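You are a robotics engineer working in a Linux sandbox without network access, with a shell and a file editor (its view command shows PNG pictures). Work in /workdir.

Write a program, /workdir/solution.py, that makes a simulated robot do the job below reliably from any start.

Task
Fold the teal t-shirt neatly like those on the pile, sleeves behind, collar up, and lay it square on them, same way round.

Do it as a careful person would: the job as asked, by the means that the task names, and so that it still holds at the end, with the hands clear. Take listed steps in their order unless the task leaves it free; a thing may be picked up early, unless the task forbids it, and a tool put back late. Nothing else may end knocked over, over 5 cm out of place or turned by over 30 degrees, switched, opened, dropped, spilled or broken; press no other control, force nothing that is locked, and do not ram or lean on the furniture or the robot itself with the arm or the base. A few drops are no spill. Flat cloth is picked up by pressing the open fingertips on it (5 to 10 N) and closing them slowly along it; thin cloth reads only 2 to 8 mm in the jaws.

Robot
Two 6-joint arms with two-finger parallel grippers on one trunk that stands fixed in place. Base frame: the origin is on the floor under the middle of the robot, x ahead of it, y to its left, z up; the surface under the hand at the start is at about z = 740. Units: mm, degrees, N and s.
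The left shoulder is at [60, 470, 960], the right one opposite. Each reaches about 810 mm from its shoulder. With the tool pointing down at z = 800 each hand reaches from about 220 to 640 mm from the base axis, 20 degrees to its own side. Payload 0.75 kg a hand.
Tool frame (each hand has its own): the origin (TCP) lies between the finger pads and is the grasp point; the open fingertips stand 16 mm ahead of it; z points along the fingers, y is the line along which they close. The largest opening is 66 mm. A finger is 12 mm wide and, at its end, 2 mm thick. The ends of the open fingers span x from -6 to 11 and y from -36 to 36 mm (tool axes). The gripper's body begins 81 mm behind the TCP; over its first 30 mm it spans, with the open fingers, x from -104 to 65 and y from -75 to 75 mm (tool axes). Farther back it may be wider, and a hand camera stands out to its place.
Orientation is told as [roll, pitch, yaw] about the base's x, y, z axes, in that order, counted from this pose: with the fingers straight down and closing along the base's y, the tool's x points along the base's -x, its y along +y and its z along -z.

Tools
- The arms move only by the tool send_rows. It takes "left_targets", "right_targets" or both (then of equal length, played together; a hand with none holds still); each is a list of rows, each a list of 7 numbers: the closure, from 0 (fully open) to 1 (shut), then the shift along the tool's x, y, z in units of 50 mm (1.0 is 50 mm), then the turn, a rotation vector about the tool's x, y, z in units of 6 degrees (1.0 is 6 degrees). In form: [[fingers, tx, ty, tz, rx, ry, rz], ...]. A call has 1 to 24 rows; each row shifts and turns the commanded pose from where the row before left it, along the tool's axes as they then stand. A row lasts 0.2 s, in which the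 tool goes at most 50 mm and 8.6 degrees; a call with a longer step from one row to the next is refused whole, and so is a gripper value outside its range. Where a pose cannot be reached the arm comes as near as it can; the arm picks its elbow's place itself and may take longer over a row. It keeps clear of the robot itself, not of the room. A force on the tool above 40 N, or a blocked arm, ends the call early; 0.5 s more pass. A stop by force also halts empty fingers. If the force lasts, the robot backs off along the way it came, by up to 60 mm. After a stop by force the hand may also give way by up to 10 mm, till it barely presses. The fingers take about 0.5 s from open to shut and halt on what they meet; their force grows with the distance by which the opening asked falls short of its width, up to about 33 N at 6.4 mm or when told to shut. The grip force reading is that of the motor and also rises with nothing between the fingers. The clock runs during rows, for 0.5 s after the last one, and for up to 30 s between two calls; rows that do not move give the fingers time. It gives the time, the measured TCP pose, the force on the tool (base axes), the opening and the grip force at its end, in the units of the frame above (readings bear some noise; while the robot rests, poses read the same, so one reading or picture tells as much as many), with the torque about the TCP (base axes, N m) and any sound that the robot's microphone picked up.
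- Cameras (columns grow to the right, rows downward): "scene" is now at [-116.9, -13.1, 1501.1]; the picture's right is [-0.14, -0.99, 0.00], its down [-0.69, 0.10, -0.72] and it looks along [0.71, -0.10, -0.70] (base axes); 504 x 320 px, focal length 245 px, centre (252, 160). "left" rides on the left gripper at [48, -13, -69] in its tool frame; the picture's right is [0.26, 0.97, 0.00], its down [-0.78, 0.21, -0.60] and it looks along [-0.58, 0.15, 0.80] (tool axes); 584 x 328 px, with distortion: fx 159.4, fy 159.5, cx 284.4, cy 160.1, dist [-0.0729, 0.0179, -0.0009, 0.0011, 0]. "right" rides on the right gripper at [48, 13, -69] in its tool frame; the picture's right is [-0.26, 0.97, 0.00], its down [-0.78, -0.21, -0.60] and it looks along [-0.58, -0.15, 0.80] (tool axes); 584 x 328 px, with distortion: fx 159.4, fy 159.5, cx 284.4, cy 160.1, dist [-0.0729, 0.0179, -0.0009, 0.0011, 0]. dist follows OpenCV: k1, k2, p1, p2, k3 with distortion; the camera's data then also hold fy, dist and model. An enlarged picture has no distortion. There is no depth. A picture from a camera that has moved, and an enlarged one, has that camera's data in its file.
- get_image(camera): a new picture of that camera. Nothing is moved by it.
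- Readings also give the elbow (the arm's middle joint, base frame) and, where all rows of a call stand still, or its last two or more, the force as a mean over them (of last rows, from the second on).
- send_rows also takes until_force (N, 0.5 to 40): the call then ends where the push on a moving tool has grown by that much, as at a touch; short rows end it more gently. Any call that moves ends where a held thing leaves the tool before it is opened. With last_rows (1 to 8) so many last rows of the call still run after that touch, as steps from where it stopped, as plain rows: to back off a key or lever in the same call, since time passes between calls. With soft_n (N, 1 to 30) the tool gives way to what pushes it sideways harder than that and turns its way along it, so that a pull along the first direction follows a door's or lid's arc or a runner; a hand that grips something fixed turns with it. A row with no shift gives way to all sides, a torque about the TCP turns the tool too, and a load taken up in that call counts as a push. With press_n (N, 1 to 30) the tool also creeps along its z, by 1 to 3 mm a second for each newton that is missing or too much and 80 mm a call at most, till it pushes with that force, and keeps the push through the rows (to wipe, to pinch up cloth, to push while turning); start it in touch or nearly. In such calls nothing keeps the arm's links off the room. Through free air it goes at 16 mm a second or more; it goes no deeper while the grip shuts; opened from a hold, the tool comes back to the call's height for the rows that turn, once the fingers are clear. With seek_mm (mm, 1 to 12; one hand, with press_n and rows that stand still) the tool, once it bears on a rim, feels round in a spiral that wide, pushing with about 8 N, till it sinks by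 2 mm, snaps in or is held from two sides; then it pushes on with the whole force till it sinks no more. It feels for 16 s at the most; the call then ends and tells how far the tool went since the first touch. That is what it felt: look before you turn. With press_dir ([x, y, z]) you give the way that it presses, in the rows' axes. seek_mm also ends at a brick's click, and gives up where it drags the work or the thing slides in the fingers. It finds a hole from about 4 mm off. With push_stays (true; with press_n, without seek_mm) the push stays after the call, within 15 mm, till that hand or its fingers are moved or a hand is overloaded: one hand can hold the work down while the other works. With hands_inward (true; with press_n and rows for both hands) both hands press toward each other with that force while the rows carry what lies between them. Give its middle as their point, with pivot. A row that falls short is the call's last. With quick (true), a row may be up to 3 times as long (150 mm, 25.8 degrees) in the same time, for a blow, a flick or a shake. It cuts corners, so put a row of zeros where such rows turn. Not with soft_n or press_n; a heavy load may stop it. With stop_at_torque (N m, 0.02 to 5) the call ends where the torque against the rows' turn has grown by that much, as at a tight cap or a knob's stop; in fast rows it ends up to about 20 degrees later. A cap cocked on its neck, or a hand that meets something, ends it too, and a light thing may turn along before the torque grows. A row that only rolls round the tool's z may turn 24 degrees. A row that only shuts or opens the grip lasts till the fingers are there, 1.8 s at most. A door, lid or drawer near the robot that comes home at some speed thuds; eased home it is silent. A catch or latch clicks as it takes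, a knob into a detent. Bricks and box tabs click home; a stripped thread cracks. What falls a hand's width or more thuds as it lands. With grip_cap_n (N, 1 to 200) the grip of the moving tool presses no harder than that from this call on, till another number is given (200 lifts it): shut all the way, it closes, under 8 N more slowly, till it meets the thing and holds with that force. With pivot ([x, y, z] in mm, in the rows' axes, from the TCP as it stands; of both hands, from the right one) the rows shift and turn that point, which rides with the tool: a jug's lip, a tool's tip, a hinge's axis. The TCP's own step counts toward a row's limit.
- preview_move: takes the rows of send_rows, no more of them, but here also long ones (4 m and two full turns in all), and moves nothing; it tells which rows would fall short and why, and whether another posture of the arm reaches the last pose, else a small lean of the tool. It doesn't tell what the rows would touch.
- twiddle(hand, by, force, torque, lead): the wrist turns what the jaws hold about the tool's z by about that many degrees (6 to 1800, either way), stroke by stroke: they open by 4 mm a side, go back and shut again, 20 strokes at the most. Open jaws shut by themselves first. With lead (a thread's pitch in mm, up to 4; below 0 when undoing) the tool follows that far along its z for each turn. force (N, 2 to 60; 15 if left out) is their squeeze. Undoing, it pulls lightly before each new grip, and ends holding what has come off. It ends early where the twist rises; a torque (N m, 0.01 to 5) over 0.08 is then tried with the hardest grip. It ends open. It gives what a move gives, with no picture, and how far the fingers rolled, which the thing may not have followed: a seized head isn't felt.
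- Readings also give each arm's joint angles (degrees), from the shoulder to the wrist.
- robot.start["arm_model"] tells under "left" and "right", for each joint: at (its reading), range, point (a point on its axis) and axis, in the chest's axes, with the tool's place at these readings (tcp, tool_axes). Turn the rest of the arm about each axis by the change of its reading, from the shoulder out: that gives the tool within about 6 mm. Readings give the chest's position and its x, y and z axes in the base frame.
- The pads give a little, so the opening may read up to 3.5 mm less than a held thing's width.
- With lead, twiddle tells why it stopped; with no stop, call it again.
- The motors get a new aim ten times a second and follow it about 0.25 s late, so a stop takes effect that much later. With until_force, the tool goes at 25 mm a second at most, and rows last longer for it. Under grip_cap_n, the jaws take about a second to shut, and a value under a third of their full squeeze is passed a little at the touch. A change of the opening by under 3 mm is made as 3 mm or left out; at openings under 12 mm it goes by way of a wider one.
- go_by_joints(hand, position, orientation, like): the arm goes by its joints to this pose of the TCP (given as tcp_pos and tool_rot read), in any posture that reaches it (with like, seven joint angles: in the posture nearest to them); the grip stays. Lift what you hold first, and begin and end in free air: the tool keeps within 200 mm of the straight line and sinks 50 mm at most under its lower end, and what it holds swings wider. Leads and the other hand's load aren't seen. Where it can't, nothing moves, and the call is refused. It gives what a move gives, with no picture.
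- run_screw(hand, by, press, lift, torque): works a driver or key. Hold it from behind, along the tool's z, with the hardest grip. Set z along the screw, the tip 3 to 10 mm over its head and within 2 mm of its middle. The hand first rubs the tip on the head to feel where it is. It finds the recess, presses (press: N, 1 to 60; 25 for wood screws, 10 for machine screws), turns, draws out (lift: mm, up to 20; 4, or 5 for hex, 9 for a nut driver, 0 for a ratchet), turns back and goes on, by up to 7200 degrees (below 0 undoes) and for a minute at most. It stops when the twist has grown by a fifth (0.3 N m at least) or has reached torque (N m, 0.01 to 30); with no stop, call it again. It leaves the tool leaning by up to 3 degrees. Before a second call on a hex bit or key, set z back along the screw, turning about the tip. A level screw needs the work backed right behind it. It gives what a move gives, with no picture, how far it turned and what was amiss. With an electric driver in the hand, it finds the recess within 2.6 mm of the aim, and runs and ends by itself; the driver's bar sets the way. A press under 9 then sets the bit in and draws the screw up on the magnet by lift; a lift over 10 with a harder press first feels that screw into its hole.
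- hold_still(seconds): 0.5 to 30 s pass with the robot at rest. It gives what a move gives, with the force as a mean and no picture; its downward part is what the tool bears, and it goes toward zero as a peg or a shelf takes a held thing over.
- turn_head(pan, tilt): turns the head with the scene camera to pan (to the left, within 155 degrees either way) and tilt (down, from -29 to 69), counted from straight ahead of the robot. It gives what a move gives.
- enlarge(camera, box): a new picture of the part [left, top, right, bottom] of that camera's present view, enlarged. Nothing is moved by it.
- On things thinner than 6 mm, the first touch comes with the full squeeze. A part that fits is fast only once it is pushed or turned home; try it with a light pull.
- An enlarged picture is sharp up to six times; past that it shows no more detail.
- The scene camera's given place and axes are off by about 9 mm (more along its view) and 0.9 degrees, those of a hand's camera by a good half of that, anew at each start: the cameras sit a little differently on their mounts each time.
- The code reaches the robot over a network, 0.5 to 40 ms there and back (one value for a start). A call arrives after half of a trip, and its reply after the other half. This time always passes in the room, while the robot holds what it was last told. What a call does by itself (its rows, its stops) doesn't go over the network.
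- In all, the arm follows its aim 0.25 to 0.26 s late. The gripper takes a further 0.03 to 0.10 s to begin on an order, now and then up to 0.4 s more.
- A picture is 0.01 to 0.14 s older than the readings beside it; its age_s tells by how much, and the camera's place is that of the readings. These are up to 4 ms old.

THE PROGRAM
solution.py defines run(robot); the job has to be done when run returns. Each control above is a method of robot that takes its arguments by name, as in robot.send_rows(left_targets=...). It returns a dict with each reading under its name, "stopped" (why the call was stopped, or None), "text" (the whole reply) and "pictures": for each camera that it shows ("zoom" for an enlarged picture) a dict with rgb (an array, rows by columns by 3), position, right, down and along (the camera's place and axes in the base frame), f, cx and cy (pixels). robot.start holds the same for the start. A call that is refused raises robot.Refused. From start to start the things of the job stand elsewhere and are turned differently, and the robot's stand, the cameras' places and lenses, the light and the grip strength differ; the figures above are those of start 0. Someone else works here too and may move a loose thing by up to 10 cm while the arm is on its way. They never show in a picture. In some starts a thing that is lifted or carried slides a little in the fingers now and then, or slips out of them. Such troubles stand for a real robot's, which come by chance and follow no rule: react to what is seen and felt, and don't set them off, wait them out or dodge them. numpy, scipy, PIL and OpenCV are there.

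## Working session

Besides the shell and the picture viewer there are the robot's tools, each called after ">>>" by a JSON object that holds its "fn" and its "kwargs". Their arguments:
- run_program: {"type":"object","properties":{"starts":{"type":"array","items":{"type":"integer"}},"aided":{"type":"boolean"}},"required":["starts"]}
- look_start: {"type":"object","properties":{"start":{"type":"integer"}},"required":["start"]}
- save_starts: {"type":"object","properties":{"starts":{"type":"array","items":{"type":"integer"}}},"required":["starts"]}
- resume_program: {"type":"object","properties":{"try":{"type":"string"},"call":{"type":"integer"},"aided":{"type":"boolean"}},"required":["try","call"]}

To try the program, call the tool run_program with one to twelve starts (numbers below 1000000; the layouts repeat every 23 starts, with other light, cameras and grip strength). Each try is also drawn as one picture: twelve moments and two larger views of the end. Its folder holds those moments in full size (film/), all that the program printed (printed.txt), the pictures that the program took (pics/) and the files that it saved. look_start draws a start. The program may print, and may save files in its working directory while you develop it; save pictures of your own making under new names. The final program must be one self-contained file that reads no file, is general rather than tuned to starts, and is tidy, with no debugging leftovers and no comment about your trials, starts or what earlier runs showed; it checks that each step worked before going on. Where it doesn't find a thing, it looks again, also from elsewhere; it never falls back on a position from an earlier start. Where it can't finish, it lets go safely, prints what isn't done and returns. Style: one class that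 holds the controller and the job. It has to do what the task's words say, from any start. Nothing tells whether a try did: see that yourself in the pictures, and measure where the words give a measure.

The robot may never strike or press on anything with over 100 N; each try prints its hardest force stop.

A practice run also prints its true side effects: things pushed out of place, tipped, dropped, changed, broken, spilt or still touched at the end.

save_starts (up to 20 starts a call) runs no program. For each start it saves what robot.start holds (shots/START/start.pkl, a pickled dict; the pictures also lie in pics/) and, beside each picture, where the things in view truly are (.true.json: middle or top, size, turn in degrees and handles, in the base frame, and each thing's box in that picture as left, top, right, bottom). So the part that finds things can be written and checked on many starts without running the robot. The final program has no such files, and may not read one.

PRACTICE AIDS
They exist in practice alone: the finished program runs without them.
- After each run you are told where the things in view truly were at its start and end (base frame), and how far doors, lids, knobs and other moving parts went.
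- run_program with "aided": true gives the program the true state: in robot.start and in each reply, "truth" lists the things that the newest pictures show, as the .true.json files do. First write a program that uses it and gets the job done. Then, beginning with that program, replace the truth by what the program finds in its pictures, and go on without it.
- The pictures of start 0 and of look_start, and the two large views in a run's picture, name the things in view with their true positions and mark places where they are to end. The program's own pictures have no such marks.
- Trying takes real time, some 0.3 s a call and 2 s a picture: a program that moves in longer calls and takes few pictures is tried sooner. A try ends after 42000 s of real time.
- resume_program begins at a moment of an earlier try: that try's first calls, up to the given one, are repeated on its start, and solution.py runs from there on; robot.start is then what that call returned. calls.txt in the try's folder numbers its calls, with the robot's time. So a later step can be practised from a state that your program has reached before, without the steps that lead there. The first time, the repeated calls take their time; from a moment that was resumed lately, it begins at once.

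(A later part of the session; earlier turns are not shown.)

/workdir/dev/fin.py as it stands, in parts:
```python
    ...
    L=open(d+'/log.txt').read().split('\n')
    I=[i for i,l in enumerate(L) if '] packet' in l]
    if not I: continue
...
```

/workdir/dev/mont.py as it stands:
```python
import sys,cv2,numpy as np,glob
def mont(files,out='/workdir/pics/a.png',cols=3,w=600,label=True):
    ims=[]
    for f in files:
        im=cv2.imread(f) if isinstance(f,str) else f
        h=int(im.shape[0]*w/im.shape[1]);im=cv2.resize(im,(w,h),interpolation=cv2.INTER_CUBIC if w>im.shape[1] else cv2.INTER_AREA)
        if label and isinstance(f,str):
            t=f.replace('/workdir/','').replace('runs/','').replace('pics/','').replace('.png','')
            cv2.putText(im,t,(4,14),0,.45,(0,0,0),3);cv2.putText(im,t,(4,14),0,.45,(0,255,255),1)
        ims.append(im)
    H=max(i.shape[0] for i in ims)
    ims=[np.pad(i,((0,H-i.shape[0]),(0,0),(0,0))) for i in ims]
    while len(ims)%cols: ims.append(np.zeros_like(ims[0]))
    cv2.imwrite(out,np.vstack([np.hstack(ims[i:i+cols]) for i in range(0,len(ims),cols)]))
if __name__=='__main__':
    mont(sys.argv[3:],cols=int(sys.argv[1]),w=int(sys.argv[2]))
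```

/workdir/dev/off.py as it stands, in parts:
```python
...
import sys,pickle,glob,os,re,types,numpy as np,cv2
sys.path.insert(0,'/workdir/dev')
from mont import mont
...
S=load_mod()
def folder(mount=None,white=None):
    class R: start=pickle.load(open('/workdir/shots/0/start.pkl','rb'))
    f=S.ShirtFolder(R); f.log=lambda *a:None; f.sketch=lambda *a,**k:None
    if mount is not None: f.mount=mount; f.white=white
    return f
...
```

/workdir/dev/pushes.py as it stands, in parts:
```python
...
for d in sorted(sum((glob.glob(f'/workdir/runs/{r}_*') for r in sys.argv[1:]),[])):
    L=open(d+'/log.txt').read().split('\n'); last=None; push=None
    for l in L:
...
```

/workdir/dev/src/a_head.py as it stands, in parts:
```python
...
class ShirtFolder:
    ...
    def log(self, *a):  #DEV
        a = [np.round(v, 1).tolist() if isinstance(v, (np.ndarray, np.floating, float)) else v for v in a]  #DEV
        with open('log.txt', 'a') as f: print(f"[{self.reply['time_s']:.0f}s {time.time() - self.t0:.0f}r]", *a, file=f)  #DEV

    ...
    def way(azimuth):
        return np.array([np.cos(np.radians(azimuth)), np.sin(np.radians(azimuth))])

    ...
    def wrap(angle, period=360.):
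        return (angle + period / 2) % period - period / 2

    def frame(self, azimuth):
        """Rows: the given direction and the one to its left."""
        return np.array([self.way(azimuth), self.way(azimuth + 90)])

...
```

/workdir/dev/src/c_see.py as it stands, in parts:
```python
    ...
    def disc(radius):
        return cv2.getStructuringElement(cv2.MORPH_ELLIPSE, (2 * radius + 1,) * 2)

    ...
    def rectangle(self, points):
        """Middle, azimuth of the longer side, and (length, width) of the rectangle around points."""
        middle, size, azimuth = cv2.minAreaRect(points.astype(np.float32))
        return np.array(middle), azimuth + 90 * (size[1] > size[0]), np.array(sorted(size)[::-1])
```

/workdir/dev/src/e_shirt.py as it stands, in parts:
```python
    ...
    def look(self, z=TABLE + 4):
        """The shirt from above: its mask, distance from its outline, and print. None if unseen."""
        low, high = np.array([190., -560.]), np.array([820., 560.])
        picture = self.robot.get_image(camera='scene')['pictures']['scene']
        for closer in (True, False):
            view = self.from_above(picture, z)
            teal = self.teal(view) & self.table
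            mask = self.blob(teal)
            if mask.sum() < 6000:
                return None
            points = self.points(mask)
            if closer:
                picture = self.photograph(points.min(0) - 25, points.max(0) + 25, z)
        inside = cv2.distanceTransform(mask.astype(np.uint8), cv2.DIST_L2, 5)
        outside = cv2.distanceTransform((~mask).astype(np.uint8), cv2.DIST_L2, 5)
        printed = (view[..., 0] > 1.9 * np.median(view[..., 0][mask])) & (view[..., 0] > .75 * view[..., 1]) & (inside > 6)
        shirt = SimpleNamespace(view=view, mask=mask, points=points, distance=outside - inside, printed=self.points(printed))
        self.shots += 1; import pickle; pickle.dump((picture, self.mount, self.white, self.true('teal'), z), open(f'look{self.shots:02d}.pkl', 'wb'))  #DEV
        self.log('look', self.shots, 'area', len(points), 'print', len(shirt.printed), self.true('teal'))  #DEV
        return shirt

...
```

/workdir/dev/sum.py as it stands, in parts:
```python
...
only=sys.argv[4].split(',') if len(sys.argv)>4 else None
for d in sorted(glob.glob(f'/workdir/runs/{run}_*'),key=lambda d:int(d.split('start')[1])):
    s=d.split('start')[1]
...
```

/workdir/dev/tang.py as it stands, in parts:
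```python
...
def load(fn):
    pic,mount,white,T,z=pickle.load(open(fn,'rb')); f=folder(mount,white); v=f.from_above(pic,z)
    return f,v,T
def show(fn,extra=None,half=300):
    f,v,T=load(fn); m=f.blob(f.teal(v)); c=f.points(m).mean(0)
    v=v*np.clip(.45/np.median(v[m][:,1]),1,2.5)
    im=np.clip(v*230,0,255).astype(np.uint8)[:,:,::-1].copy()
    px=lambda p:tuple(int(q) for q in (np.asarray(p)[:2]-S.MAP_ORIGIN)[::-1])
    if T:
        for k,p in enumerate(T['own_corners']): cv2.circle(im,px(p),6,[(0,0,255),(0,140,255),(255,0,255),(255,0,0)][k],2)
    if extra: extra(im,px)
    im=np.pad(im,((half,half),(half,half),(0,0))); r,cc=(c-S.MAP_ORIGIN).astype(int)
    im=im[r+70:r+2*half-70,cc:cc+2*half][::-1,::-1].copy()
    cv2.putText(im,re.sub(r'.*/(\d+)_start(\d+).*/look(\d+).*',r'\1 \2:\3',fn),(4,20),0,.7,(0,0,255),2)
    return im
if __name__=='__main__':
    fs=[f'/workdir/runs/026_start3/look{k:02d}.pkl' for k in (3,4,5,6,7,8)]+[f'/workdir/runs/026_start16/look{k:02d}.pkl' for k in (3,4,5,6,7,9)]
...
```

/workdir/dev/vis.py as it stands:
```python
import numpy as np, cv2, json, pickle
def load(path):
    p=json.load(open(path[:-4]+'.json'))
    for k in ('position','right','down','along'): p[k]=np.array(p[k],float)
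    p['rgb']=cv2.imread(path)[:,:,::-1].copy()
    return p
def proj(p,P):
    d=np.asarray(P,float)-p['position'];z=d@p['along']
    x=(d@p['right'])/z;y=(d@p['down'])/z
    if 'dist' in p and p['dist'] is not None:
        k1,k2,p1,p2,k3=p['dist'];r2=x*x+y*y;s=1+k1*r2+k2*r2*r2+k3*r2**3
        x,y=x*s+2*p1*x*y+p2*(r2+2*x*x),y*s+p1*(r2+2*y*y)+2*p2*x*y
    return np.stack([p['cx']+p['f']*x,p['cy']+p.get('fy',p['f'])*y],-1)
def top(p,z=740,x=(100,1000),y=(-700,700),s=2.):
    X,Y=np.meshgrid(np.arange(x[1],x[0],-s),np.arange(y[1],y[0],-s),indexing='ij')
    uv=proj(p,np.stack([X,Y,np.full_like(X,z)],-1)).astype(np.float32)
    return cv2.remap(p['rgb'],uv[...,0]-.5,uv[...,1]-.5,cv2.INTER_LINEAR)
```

View /workdir/runs/026_start13/film.png

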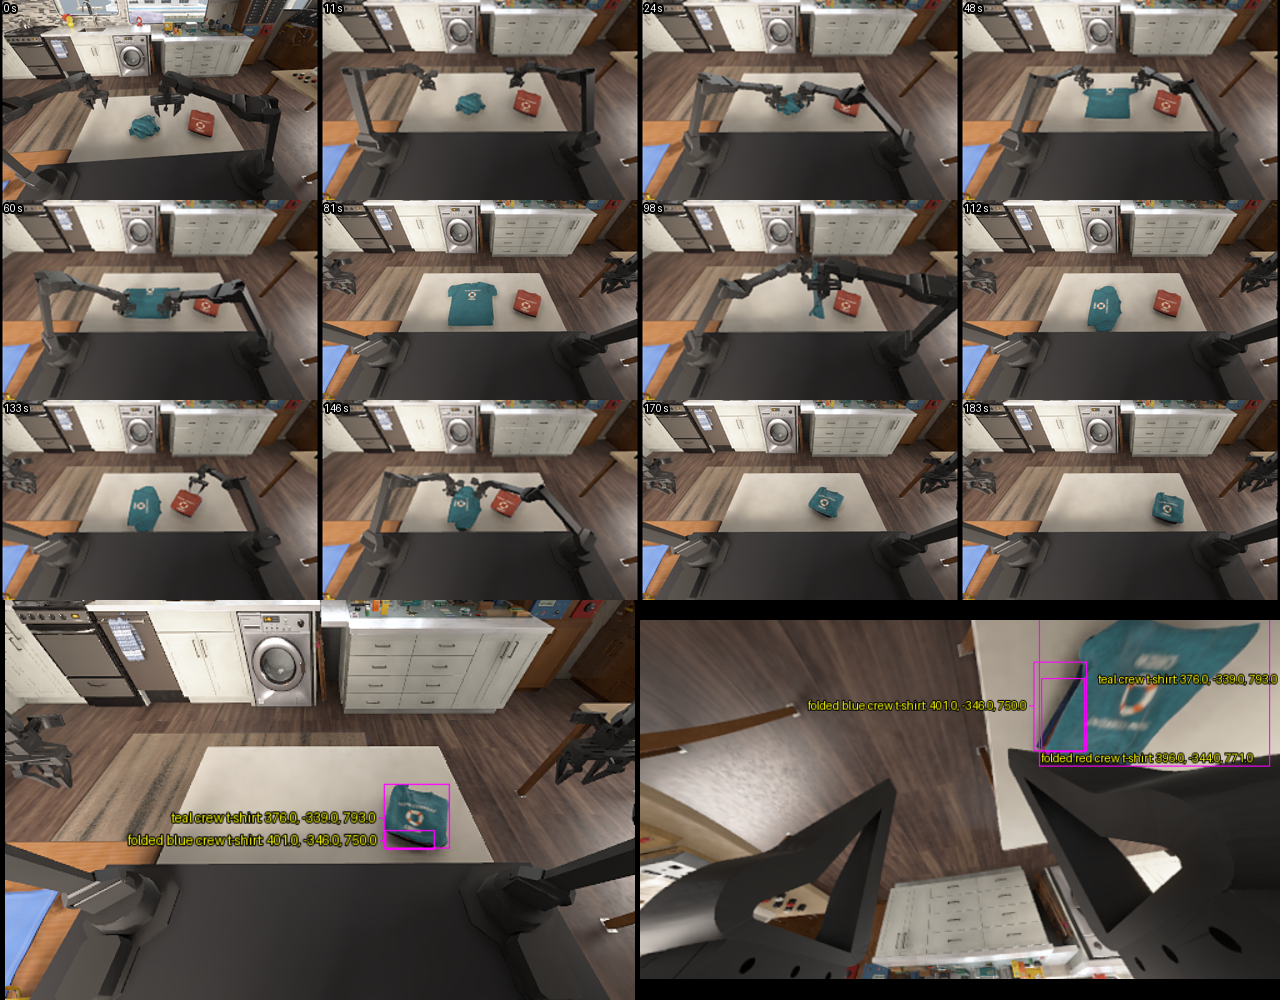

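```bash
cd /workdir && cat > dev/neat.py <<'P'
import sys;sys.path.insert(0,'/workdir/dev')
from off import *
import ast
def shirt_of(fn):
    pic,mount,white,T,z=pickle.load(open(fn,'rb')); f=folder(mount,white)
    class R:
        def get_image(s,camera): return {'pictures':{'scene':pic}}
    f.robot=R(); f.photograph=lambda *a,**k:pic; f.overview=pic; f.turn_head=lambda *a,**k:None
    cwd=os.getcwd(); os.chdir('/tmp'); sh=f.look(z); os.chdir(cwd); return f,sh,T
def packets(run):
    for d in sorted(glob.glob(f'/workdir/runs/{run}_*'),key=lambda d:int(re.search(r'start(\d+)',d)[1])):
        L=open(d+'/log.txt').read().split('\n'); last=None
        for i,l in enumerate(L):
            m=re.search(r'\] pile (\[.*?\]) (\S+)',l)
            if m: last=(np.array(ast.literal_eval(m[1])),float(m[2]))
            if '] packet' in l and last is not None:
                n=int([k for k in L[:i] if '] look' in k][-1].split('look ')[1].split()[0]); yield d,f'{d}/look{n:02d}.pkl',last; last=None
if __name__=='__main__':
  ims=[]
  for run in sys.argv[1:]:
    for d,fn,pile in packets(run):
        f,sh,T=shirt_of(fn); mid,az,size=f.rectangle(sh.points); az=pile[1]+f.wrap(az-pile[1],90); F=f.frame(az)
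        loc=(sh.points-mid)@F.T; pr=(sh.printed-mid)@F.T; size=np.ptp(loc,axis=0)
        out=[]
        for ax,sg in ((0,1),(0,-1),(1,1),(1,-1)):
            b=np.round(loc[:,1-ax]/4).astype(int); prof=np.array([(sg*loc[b==k,ax]).max() for k in range(int(-size[1-ax]*.4/4),int(size[1-ax]*.4/4)+1)])
            out.append((sg*loc[:,ax]).max()-np.median(prof))
        g=np.log(cv2.GaussianBlur(sh.view[...,2],(0,0),2)+1e-3); band=np.abs(g-cv2.GaussianBlur(g,(0,0),6))
        pm=np.zeros(S.MAP_SHAPE,np.uint8); idx=(sh.printed-S.MAP_ORIGIN).astype(int); pm[idx[:,0],idx[:,1]]=1
        inner=(sh.distance<-16)&(cv2.dilate(pm,f.disc(14))==0)
        txt=f"{d[-11:].replace('_start',':').lstrip('/')} {size.round().astype(int)} fill {len(loc)/size.prod():.2f} out {np.round(out).astype(int)} print {len(pr)} {pr.mean(0).round()} ext {(np.percentile(pr,99,0)-np.percentile(pr,1,0)).round()} wr {band[inner].mean()*100:.1f} {(band[inner]>.05).mean():.2f}"
        print(txt)
        M=np.array([[-F[1,1],-F[0,1],0],[-F[1,0],-F[0,0],0]]); c=(mid-S.MAP_ORIGIN)[::-1]; M[:,2]=c-M[:,:2]@[150,150]
        v=sh.view*np.clip(.5/np.median(sh.view[sh.mask][:,1]),1,3); im=cv2.warpAffine(np.clip(v*230,0,255).astype(np.uint8)[:,:,::-1],M,(300,300),flags=cv2.WARP_INVERSE_MAP|cv2.INTER_LINEAR)
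        q=pile[0]+6*f.way(pile[1])+np.array([[1,1],[1,-1],[-1,-1],[-1,1]])*[114.5,94.5]@f.frame(pile[1]); q=150-((q-mid)@F.T)[:,::-1]
        cv2.polylines(im,[q.round().astype(int)],True,(0,255,255),1); cv2.putText(im,txt.split(' ')[0],(3,14),0,.5,(0,0,255),1); ims.append(im)
  mont(ims,cols=min(5,len(ims)),w=330)
P
python3 dev/neat.py 025 026
```

```text
025:0 [230 226] fill 0.81 out [17  2  3 24] print 4341 [-15.  29.] ext [107. 115.] wr 2.4 0.09
025:1 [248 221] fill 0.88 out [13  7  3  1] print 4592 [-11.   8.] ext [109. 120.] wr 1.6 0.03
025:3 [220 202] fill 0.86 out [7 4 7 8] print 4014 [-32. -19.] ext [ 90. 123.] wr 1.8 0.05
025:7 [220 220] fill 0.88 out [10  3  1 16] print 3668 [-22.   7.] ext [108. 113.] wr 1.7 0.04
025:13 [231 218] fill 0.84 out [13  4  8  6] print 3889 [-29.   6.] ext [110. 116.] wr 2.3 0.11
025:15 [227 224] fill 0.86 out [10  4  1 18] print 4208 [-23.   8.] ext [110. 124.] wr 2.2 0.09
026:0 [224 209] fill 0.85 out [11  5  3 10] print 4003 [-20.  15.] ext [109. 113.] wr 2.4 0.13
026:1 [232 208] fill 0.87 out [11  7  5  4] print 4819 [-17.  17.] ext [111. 119.] wr 1.6 0.03
026:2 [227 196] fill 0.89 out [ 7 11  1  1] print 4139 [-27.  -1.] ext [115. 120.] wr 1.6 0.02
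026:6 [223 222] fill 0.84 out [20  2  1 15] print 3917 [-30.  17.] ext [108. 115.] wr 2.1 0.08
026:7 [224 203] fill 0.85 out [14  5  8  5] print 4118 [-33.  -1.] ext [109. 119.] wr 1.7 0.03
026:9 [218 207] fill 0.84 out [10  4  3 20] print 3594 [-8.  5.] ext [110. 117.] wr 2.7 0.12
026:13 [235 212] fill 0.87 out [14  2  3 10] print 4249 [-20.  11.] ext [115. 113.] wr 1.9 0.07
026:14 [239 218] fill 0.86 out [19  5  1  6] print 4444 [-25.  17.] ext [112. 121.] wr 1.4 0.02
026:15 [231 219] fill 0.85 out [11 13  3  4] print 4326 [-31.   6.] ext [104. 114.] wr 2.5 0.12
```

View /workdir/pics/a.png

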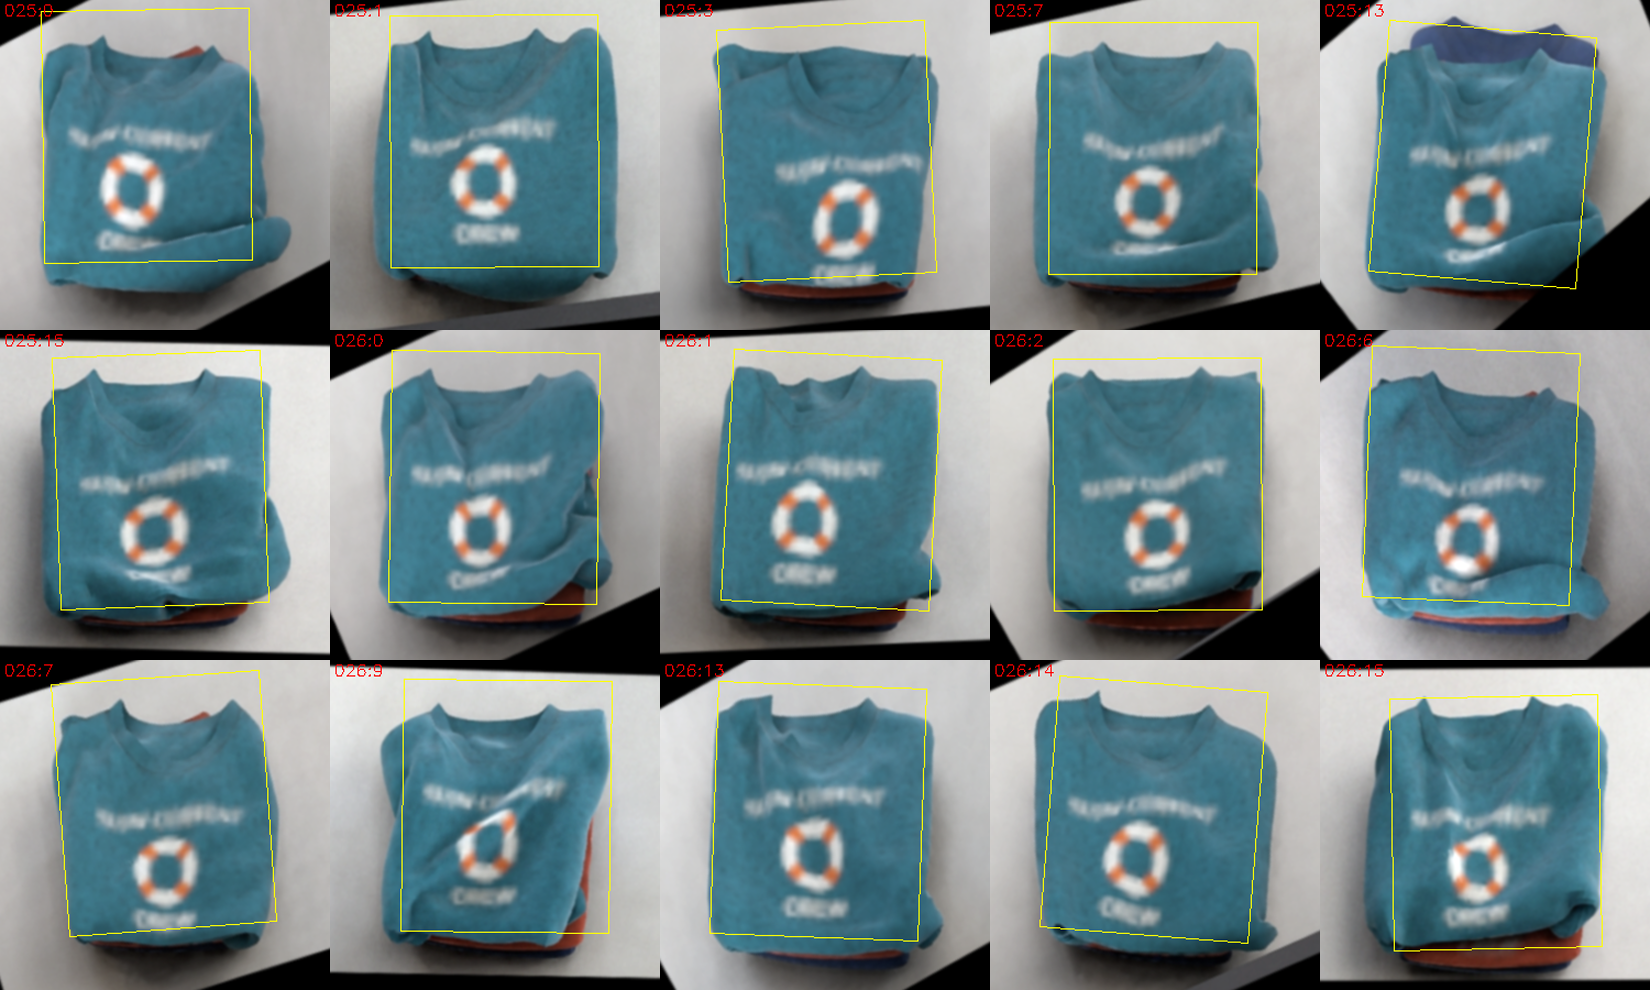

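```bash
cd /workdir && cat > dev/rev.py <<'P'
import sys;sys.path.insert(0,'/workdir/dev')
from neat import *
for d,fn,pile in packets(sys.argv[1]):
    f,sh,T=shirt_of(fn); F=f.frame(pile[1]); loc=(sh.points-pile[0])@F.T; pr=((sh.printed-pile[0])@F.T).mean(0)
    L=open(d+'/log.txt').read().split('\n'); n=int(fn[-6:-4]); j=[k for k,l in enumerate(L) if f'] look {n} ' in l][0]; i=[k for k,l in enumerate(L[:j]) if 'hanging' in l][-1]
    C=[[np.array(ast.literal_eval(m)) for m in re.findall(r'[lr] (\[[-\d, ]+\]) err',l)] for l in L[i+1:j] if 'carried' in l]
    rel=lambda p:[*np.round((p[:2]-pile[0])@F.T).astype(int).tolist(),int(p[2]-782)]
    e=lambda a:(int(loc[np.abs(loc[:,0]-a)<3,1].max()),int(loc[np.abs(loc[:,0]-a)<3,1].min()))
    rev=min(C,key=lambda c:rel(c[0])[1])
    print(d[-2:],'rev',rel(rev[0]),rel(rev[1]),'end',rel(C[-1][0]),rel(C[-1][1]),'| edges crease',e(-85),'mid',e(-10),'collar',e(55),'along',loc[:,0].min().round(),loc[:,0].max().round(),'print',pr.round())
P
python3 dev/rev.py 026
```

```text
t0 rev [-92, -117, 164] [66, -119, 170] end [-98, 79, 12] [65, 73, 20] | edges crease (102, -104) mid (97, -92) collar (103, -96) along -123.0 102.0 print [-30.  14.]
t1 rev [-96, -114, 161] [74, -116, 170] end [-101, 81, 16] [66, 75, 21] | edges crease (103, -103) mid (103, -93) collar (100, -93) along -127.0 109.0 print [-26.  21.]
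t2 rev [-87, -107, 159] [68, -118, 168] end [-99, 79, 16] [67, 72, 21] | edges crease (98, -90) mid (99, -92) collar (98, -95) along -117.0 109.0 print [-31.   2.]
t6 rev [-94, -112, 167] [61, -120, 169] end [-100, 74, 18] [61, 71, 21] | edges crease (92, -120) mid (95, -109) collar (98, -109) along -126.0 98.0 print [-42.   2.]
t7 rev [-92, -115, 161] [66, -120, 169] end [-98, 80, 11] [66, 72, 19] | edges crease (93, -90) mid (94, -101) collar (96, -94) along -131.0 101.0 print [-48.   1.]
t9 rev [-93, -118, 171] [65, -125, 170] end [-96, 85, 13] [67, 66, 22] | edges crease (111, -71) mid (101, -75) collar (114, -93) along -121.0 97.0 print [-19.  15.]
13 rev [-94, -114, 173] [69, -118, 170] end [-103, 77, 15] [67, 73, 22] | edges crease (95, -115) mid (96, -101) collar (95, -101) along -126.0 108.0 print [-27.   3.]
14 rev [-93, -114, 158] [71, -111, 167] end [-94, 82, 26] [71, 84, 23] | edges crease (94, -107) mid (106, -107) collar (111, -106) along -126.0 106.0 print [-34.  13.]
15 rev [-88, -113, 162] [69, -115, 160] end [-90, 88, 9] [67, 78, 19] | edges crease (118, -83) mid (117, -95) collar (107, -101) along -110.0 118.0 print [-27.  16.]
```

```bash
cd /workdir && cp -r dev/src dev/src_026 && python3 - <<'P'
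import re,ast,glob,numpy as np
R=[]
for d in glob.glob('runs/02[56]_*'):
    for l in open(d+'/log.txt'):
        m=re.search(r"\] pile (\[.*?\]) (\S+) (\[.*?\]) (\{.*?\})",l)
        if m:
            T=ast.literal_eval(m[4]); a=np.radians(T['yaw']+90); F=np.array([[np.cos(a),np.sin(a)],[-np.sin(a),np.cos(a)]])
            R.append([*(np.array(T['centre'][:2])-ast.literal_eval(m[1]))@F.T,float(m[2])-T['yaw']-90,*ast.literal_eval(m[3])]); break
R=np.array(R); print(len(R),R.mean(0).round(1),R.std(0).round(1))
P
cat dev/mock.py | head -60
```

```text
8 [  5.2   0.4   1.6 220.7 178.5] [3.7 3.8 0.2 1.3 1.9]
import sys;sys.path.insert(0,'/workdir/dev')
from off import *
from vis import load
from scipy.spatial.transform import Rotation as Ro
class Mock:
    def __init__(s):
        s.start=pickle.load(open('/workdir/shots/0/start.pkl','rb')); s.r=dict(s.start); s.t=0; s.calls=0
        s.p={h:(np.array(s.r[h+'_tcp_pos']),Ro.from_euler('xyz',s.r[h+'_tool_rot'],degrees=True).as_matrix()@S.DOWN) for h in S.HANDS}
    def out(s):
        s.r=dict(s.r); s.r['stopped']=None; s.r['time_s']=s.t; s.calls+=1
        for h,(p,R) in s.p.items():
            s.r[h+'_tcp_pos']=p.tolist(); s.r[h+'_tool_rot']=Ro.from_matrix(R@S.DOWN).as_euler('xyz',degrees=True).tolist()
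        return s.r
    def send_rows(s,left_targets=None,right_targets=None,**k):
        for h,rows in zip(S.HANDS,(left_targets,right_targets)):
            if not rows: continue
            assert len(rows)<=24; worst=-99; m=3 if k.get('quick') else 1
            for r in rows:
                r=np.array(r); assert np.linalg.norm(r[1:4])<=1.0001*m and np.linalg.norm(r[4:])*6<=8.6*m and 0<=r[0]<=1,r
                p,R=s.p[h]; p=p+R@r[1:4]*50; R=R@Ro.from_rotvec(np.radians(r[4:]*6)).as_matrix(); s.p[h]=p,R
                worst=max(worst,S.ShirtFolder.strain(h,p+16*R[:,2],R[:,2]))
            if worst>3: print('   overreach',h,round(worst),p.round())
            s.r[h+'_grip_width']=max(3.,66*(1-r[0]))
        s.t+=len(left_targets or right_targets)*.2+.5
        return s.out()
    def go_by_joints(s,hand,position,orientation): s.p[hand]=np.array(position),S.DOWN; s.t+=1; return s.out()
    def hold_still(s,seconds): return s.out()
    def turn_head(s,**k): return s.out()
    def get_image(s,camera): return {'pictures':{'scene':s.pic}}
    def enlarge(s,camera,box): return {'pictures':{'zoom':s.pic}}
def play(pics,pile=(np.array([420.,-300.]),10.)):
    os.chdir('/tmp'); m=Mock(); f=S.ShirtFolder(m); f.sketch=lambda *a,**k:None
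    f.say=lambda t:None
    f.log=lambda *a:print(f'[{m.t:.0f}]',*[np.round(v).tolist() if isinstance(v,(np.ndarray,float)) else v for v in a][:7])
    m.pic=pics[0][0]; f.calibrate=lambda:None; f.find_pile=lambda around=None:pile
    look=f.look; it=iter(pics)
    def nxt(*a,**k):
        m.pic,f.mount,f.white=next(it,pics[-1])[:3]; f.overview=m.pic
        return look(*a,**k)
    f.look=nxt; f.run(); print('time',m.t,'calls',m.calls)
if __name__=='__main__':
    pics=[pickle.load(open('/workdir/runs/018_start0/heap.pkl','rb'))]
    for s,n in ((0,16),(0,33),(5,34),(0,51),(0,66),(0,66)):
        p=load(f'/workdir/runs/010_start{s}/pics/{n:03d}_zoom.png'); pics.append((p,np.zeros(6),np.median(p['rgb'][20:60].reshape(-1,3),0)))
    play(pics)
```

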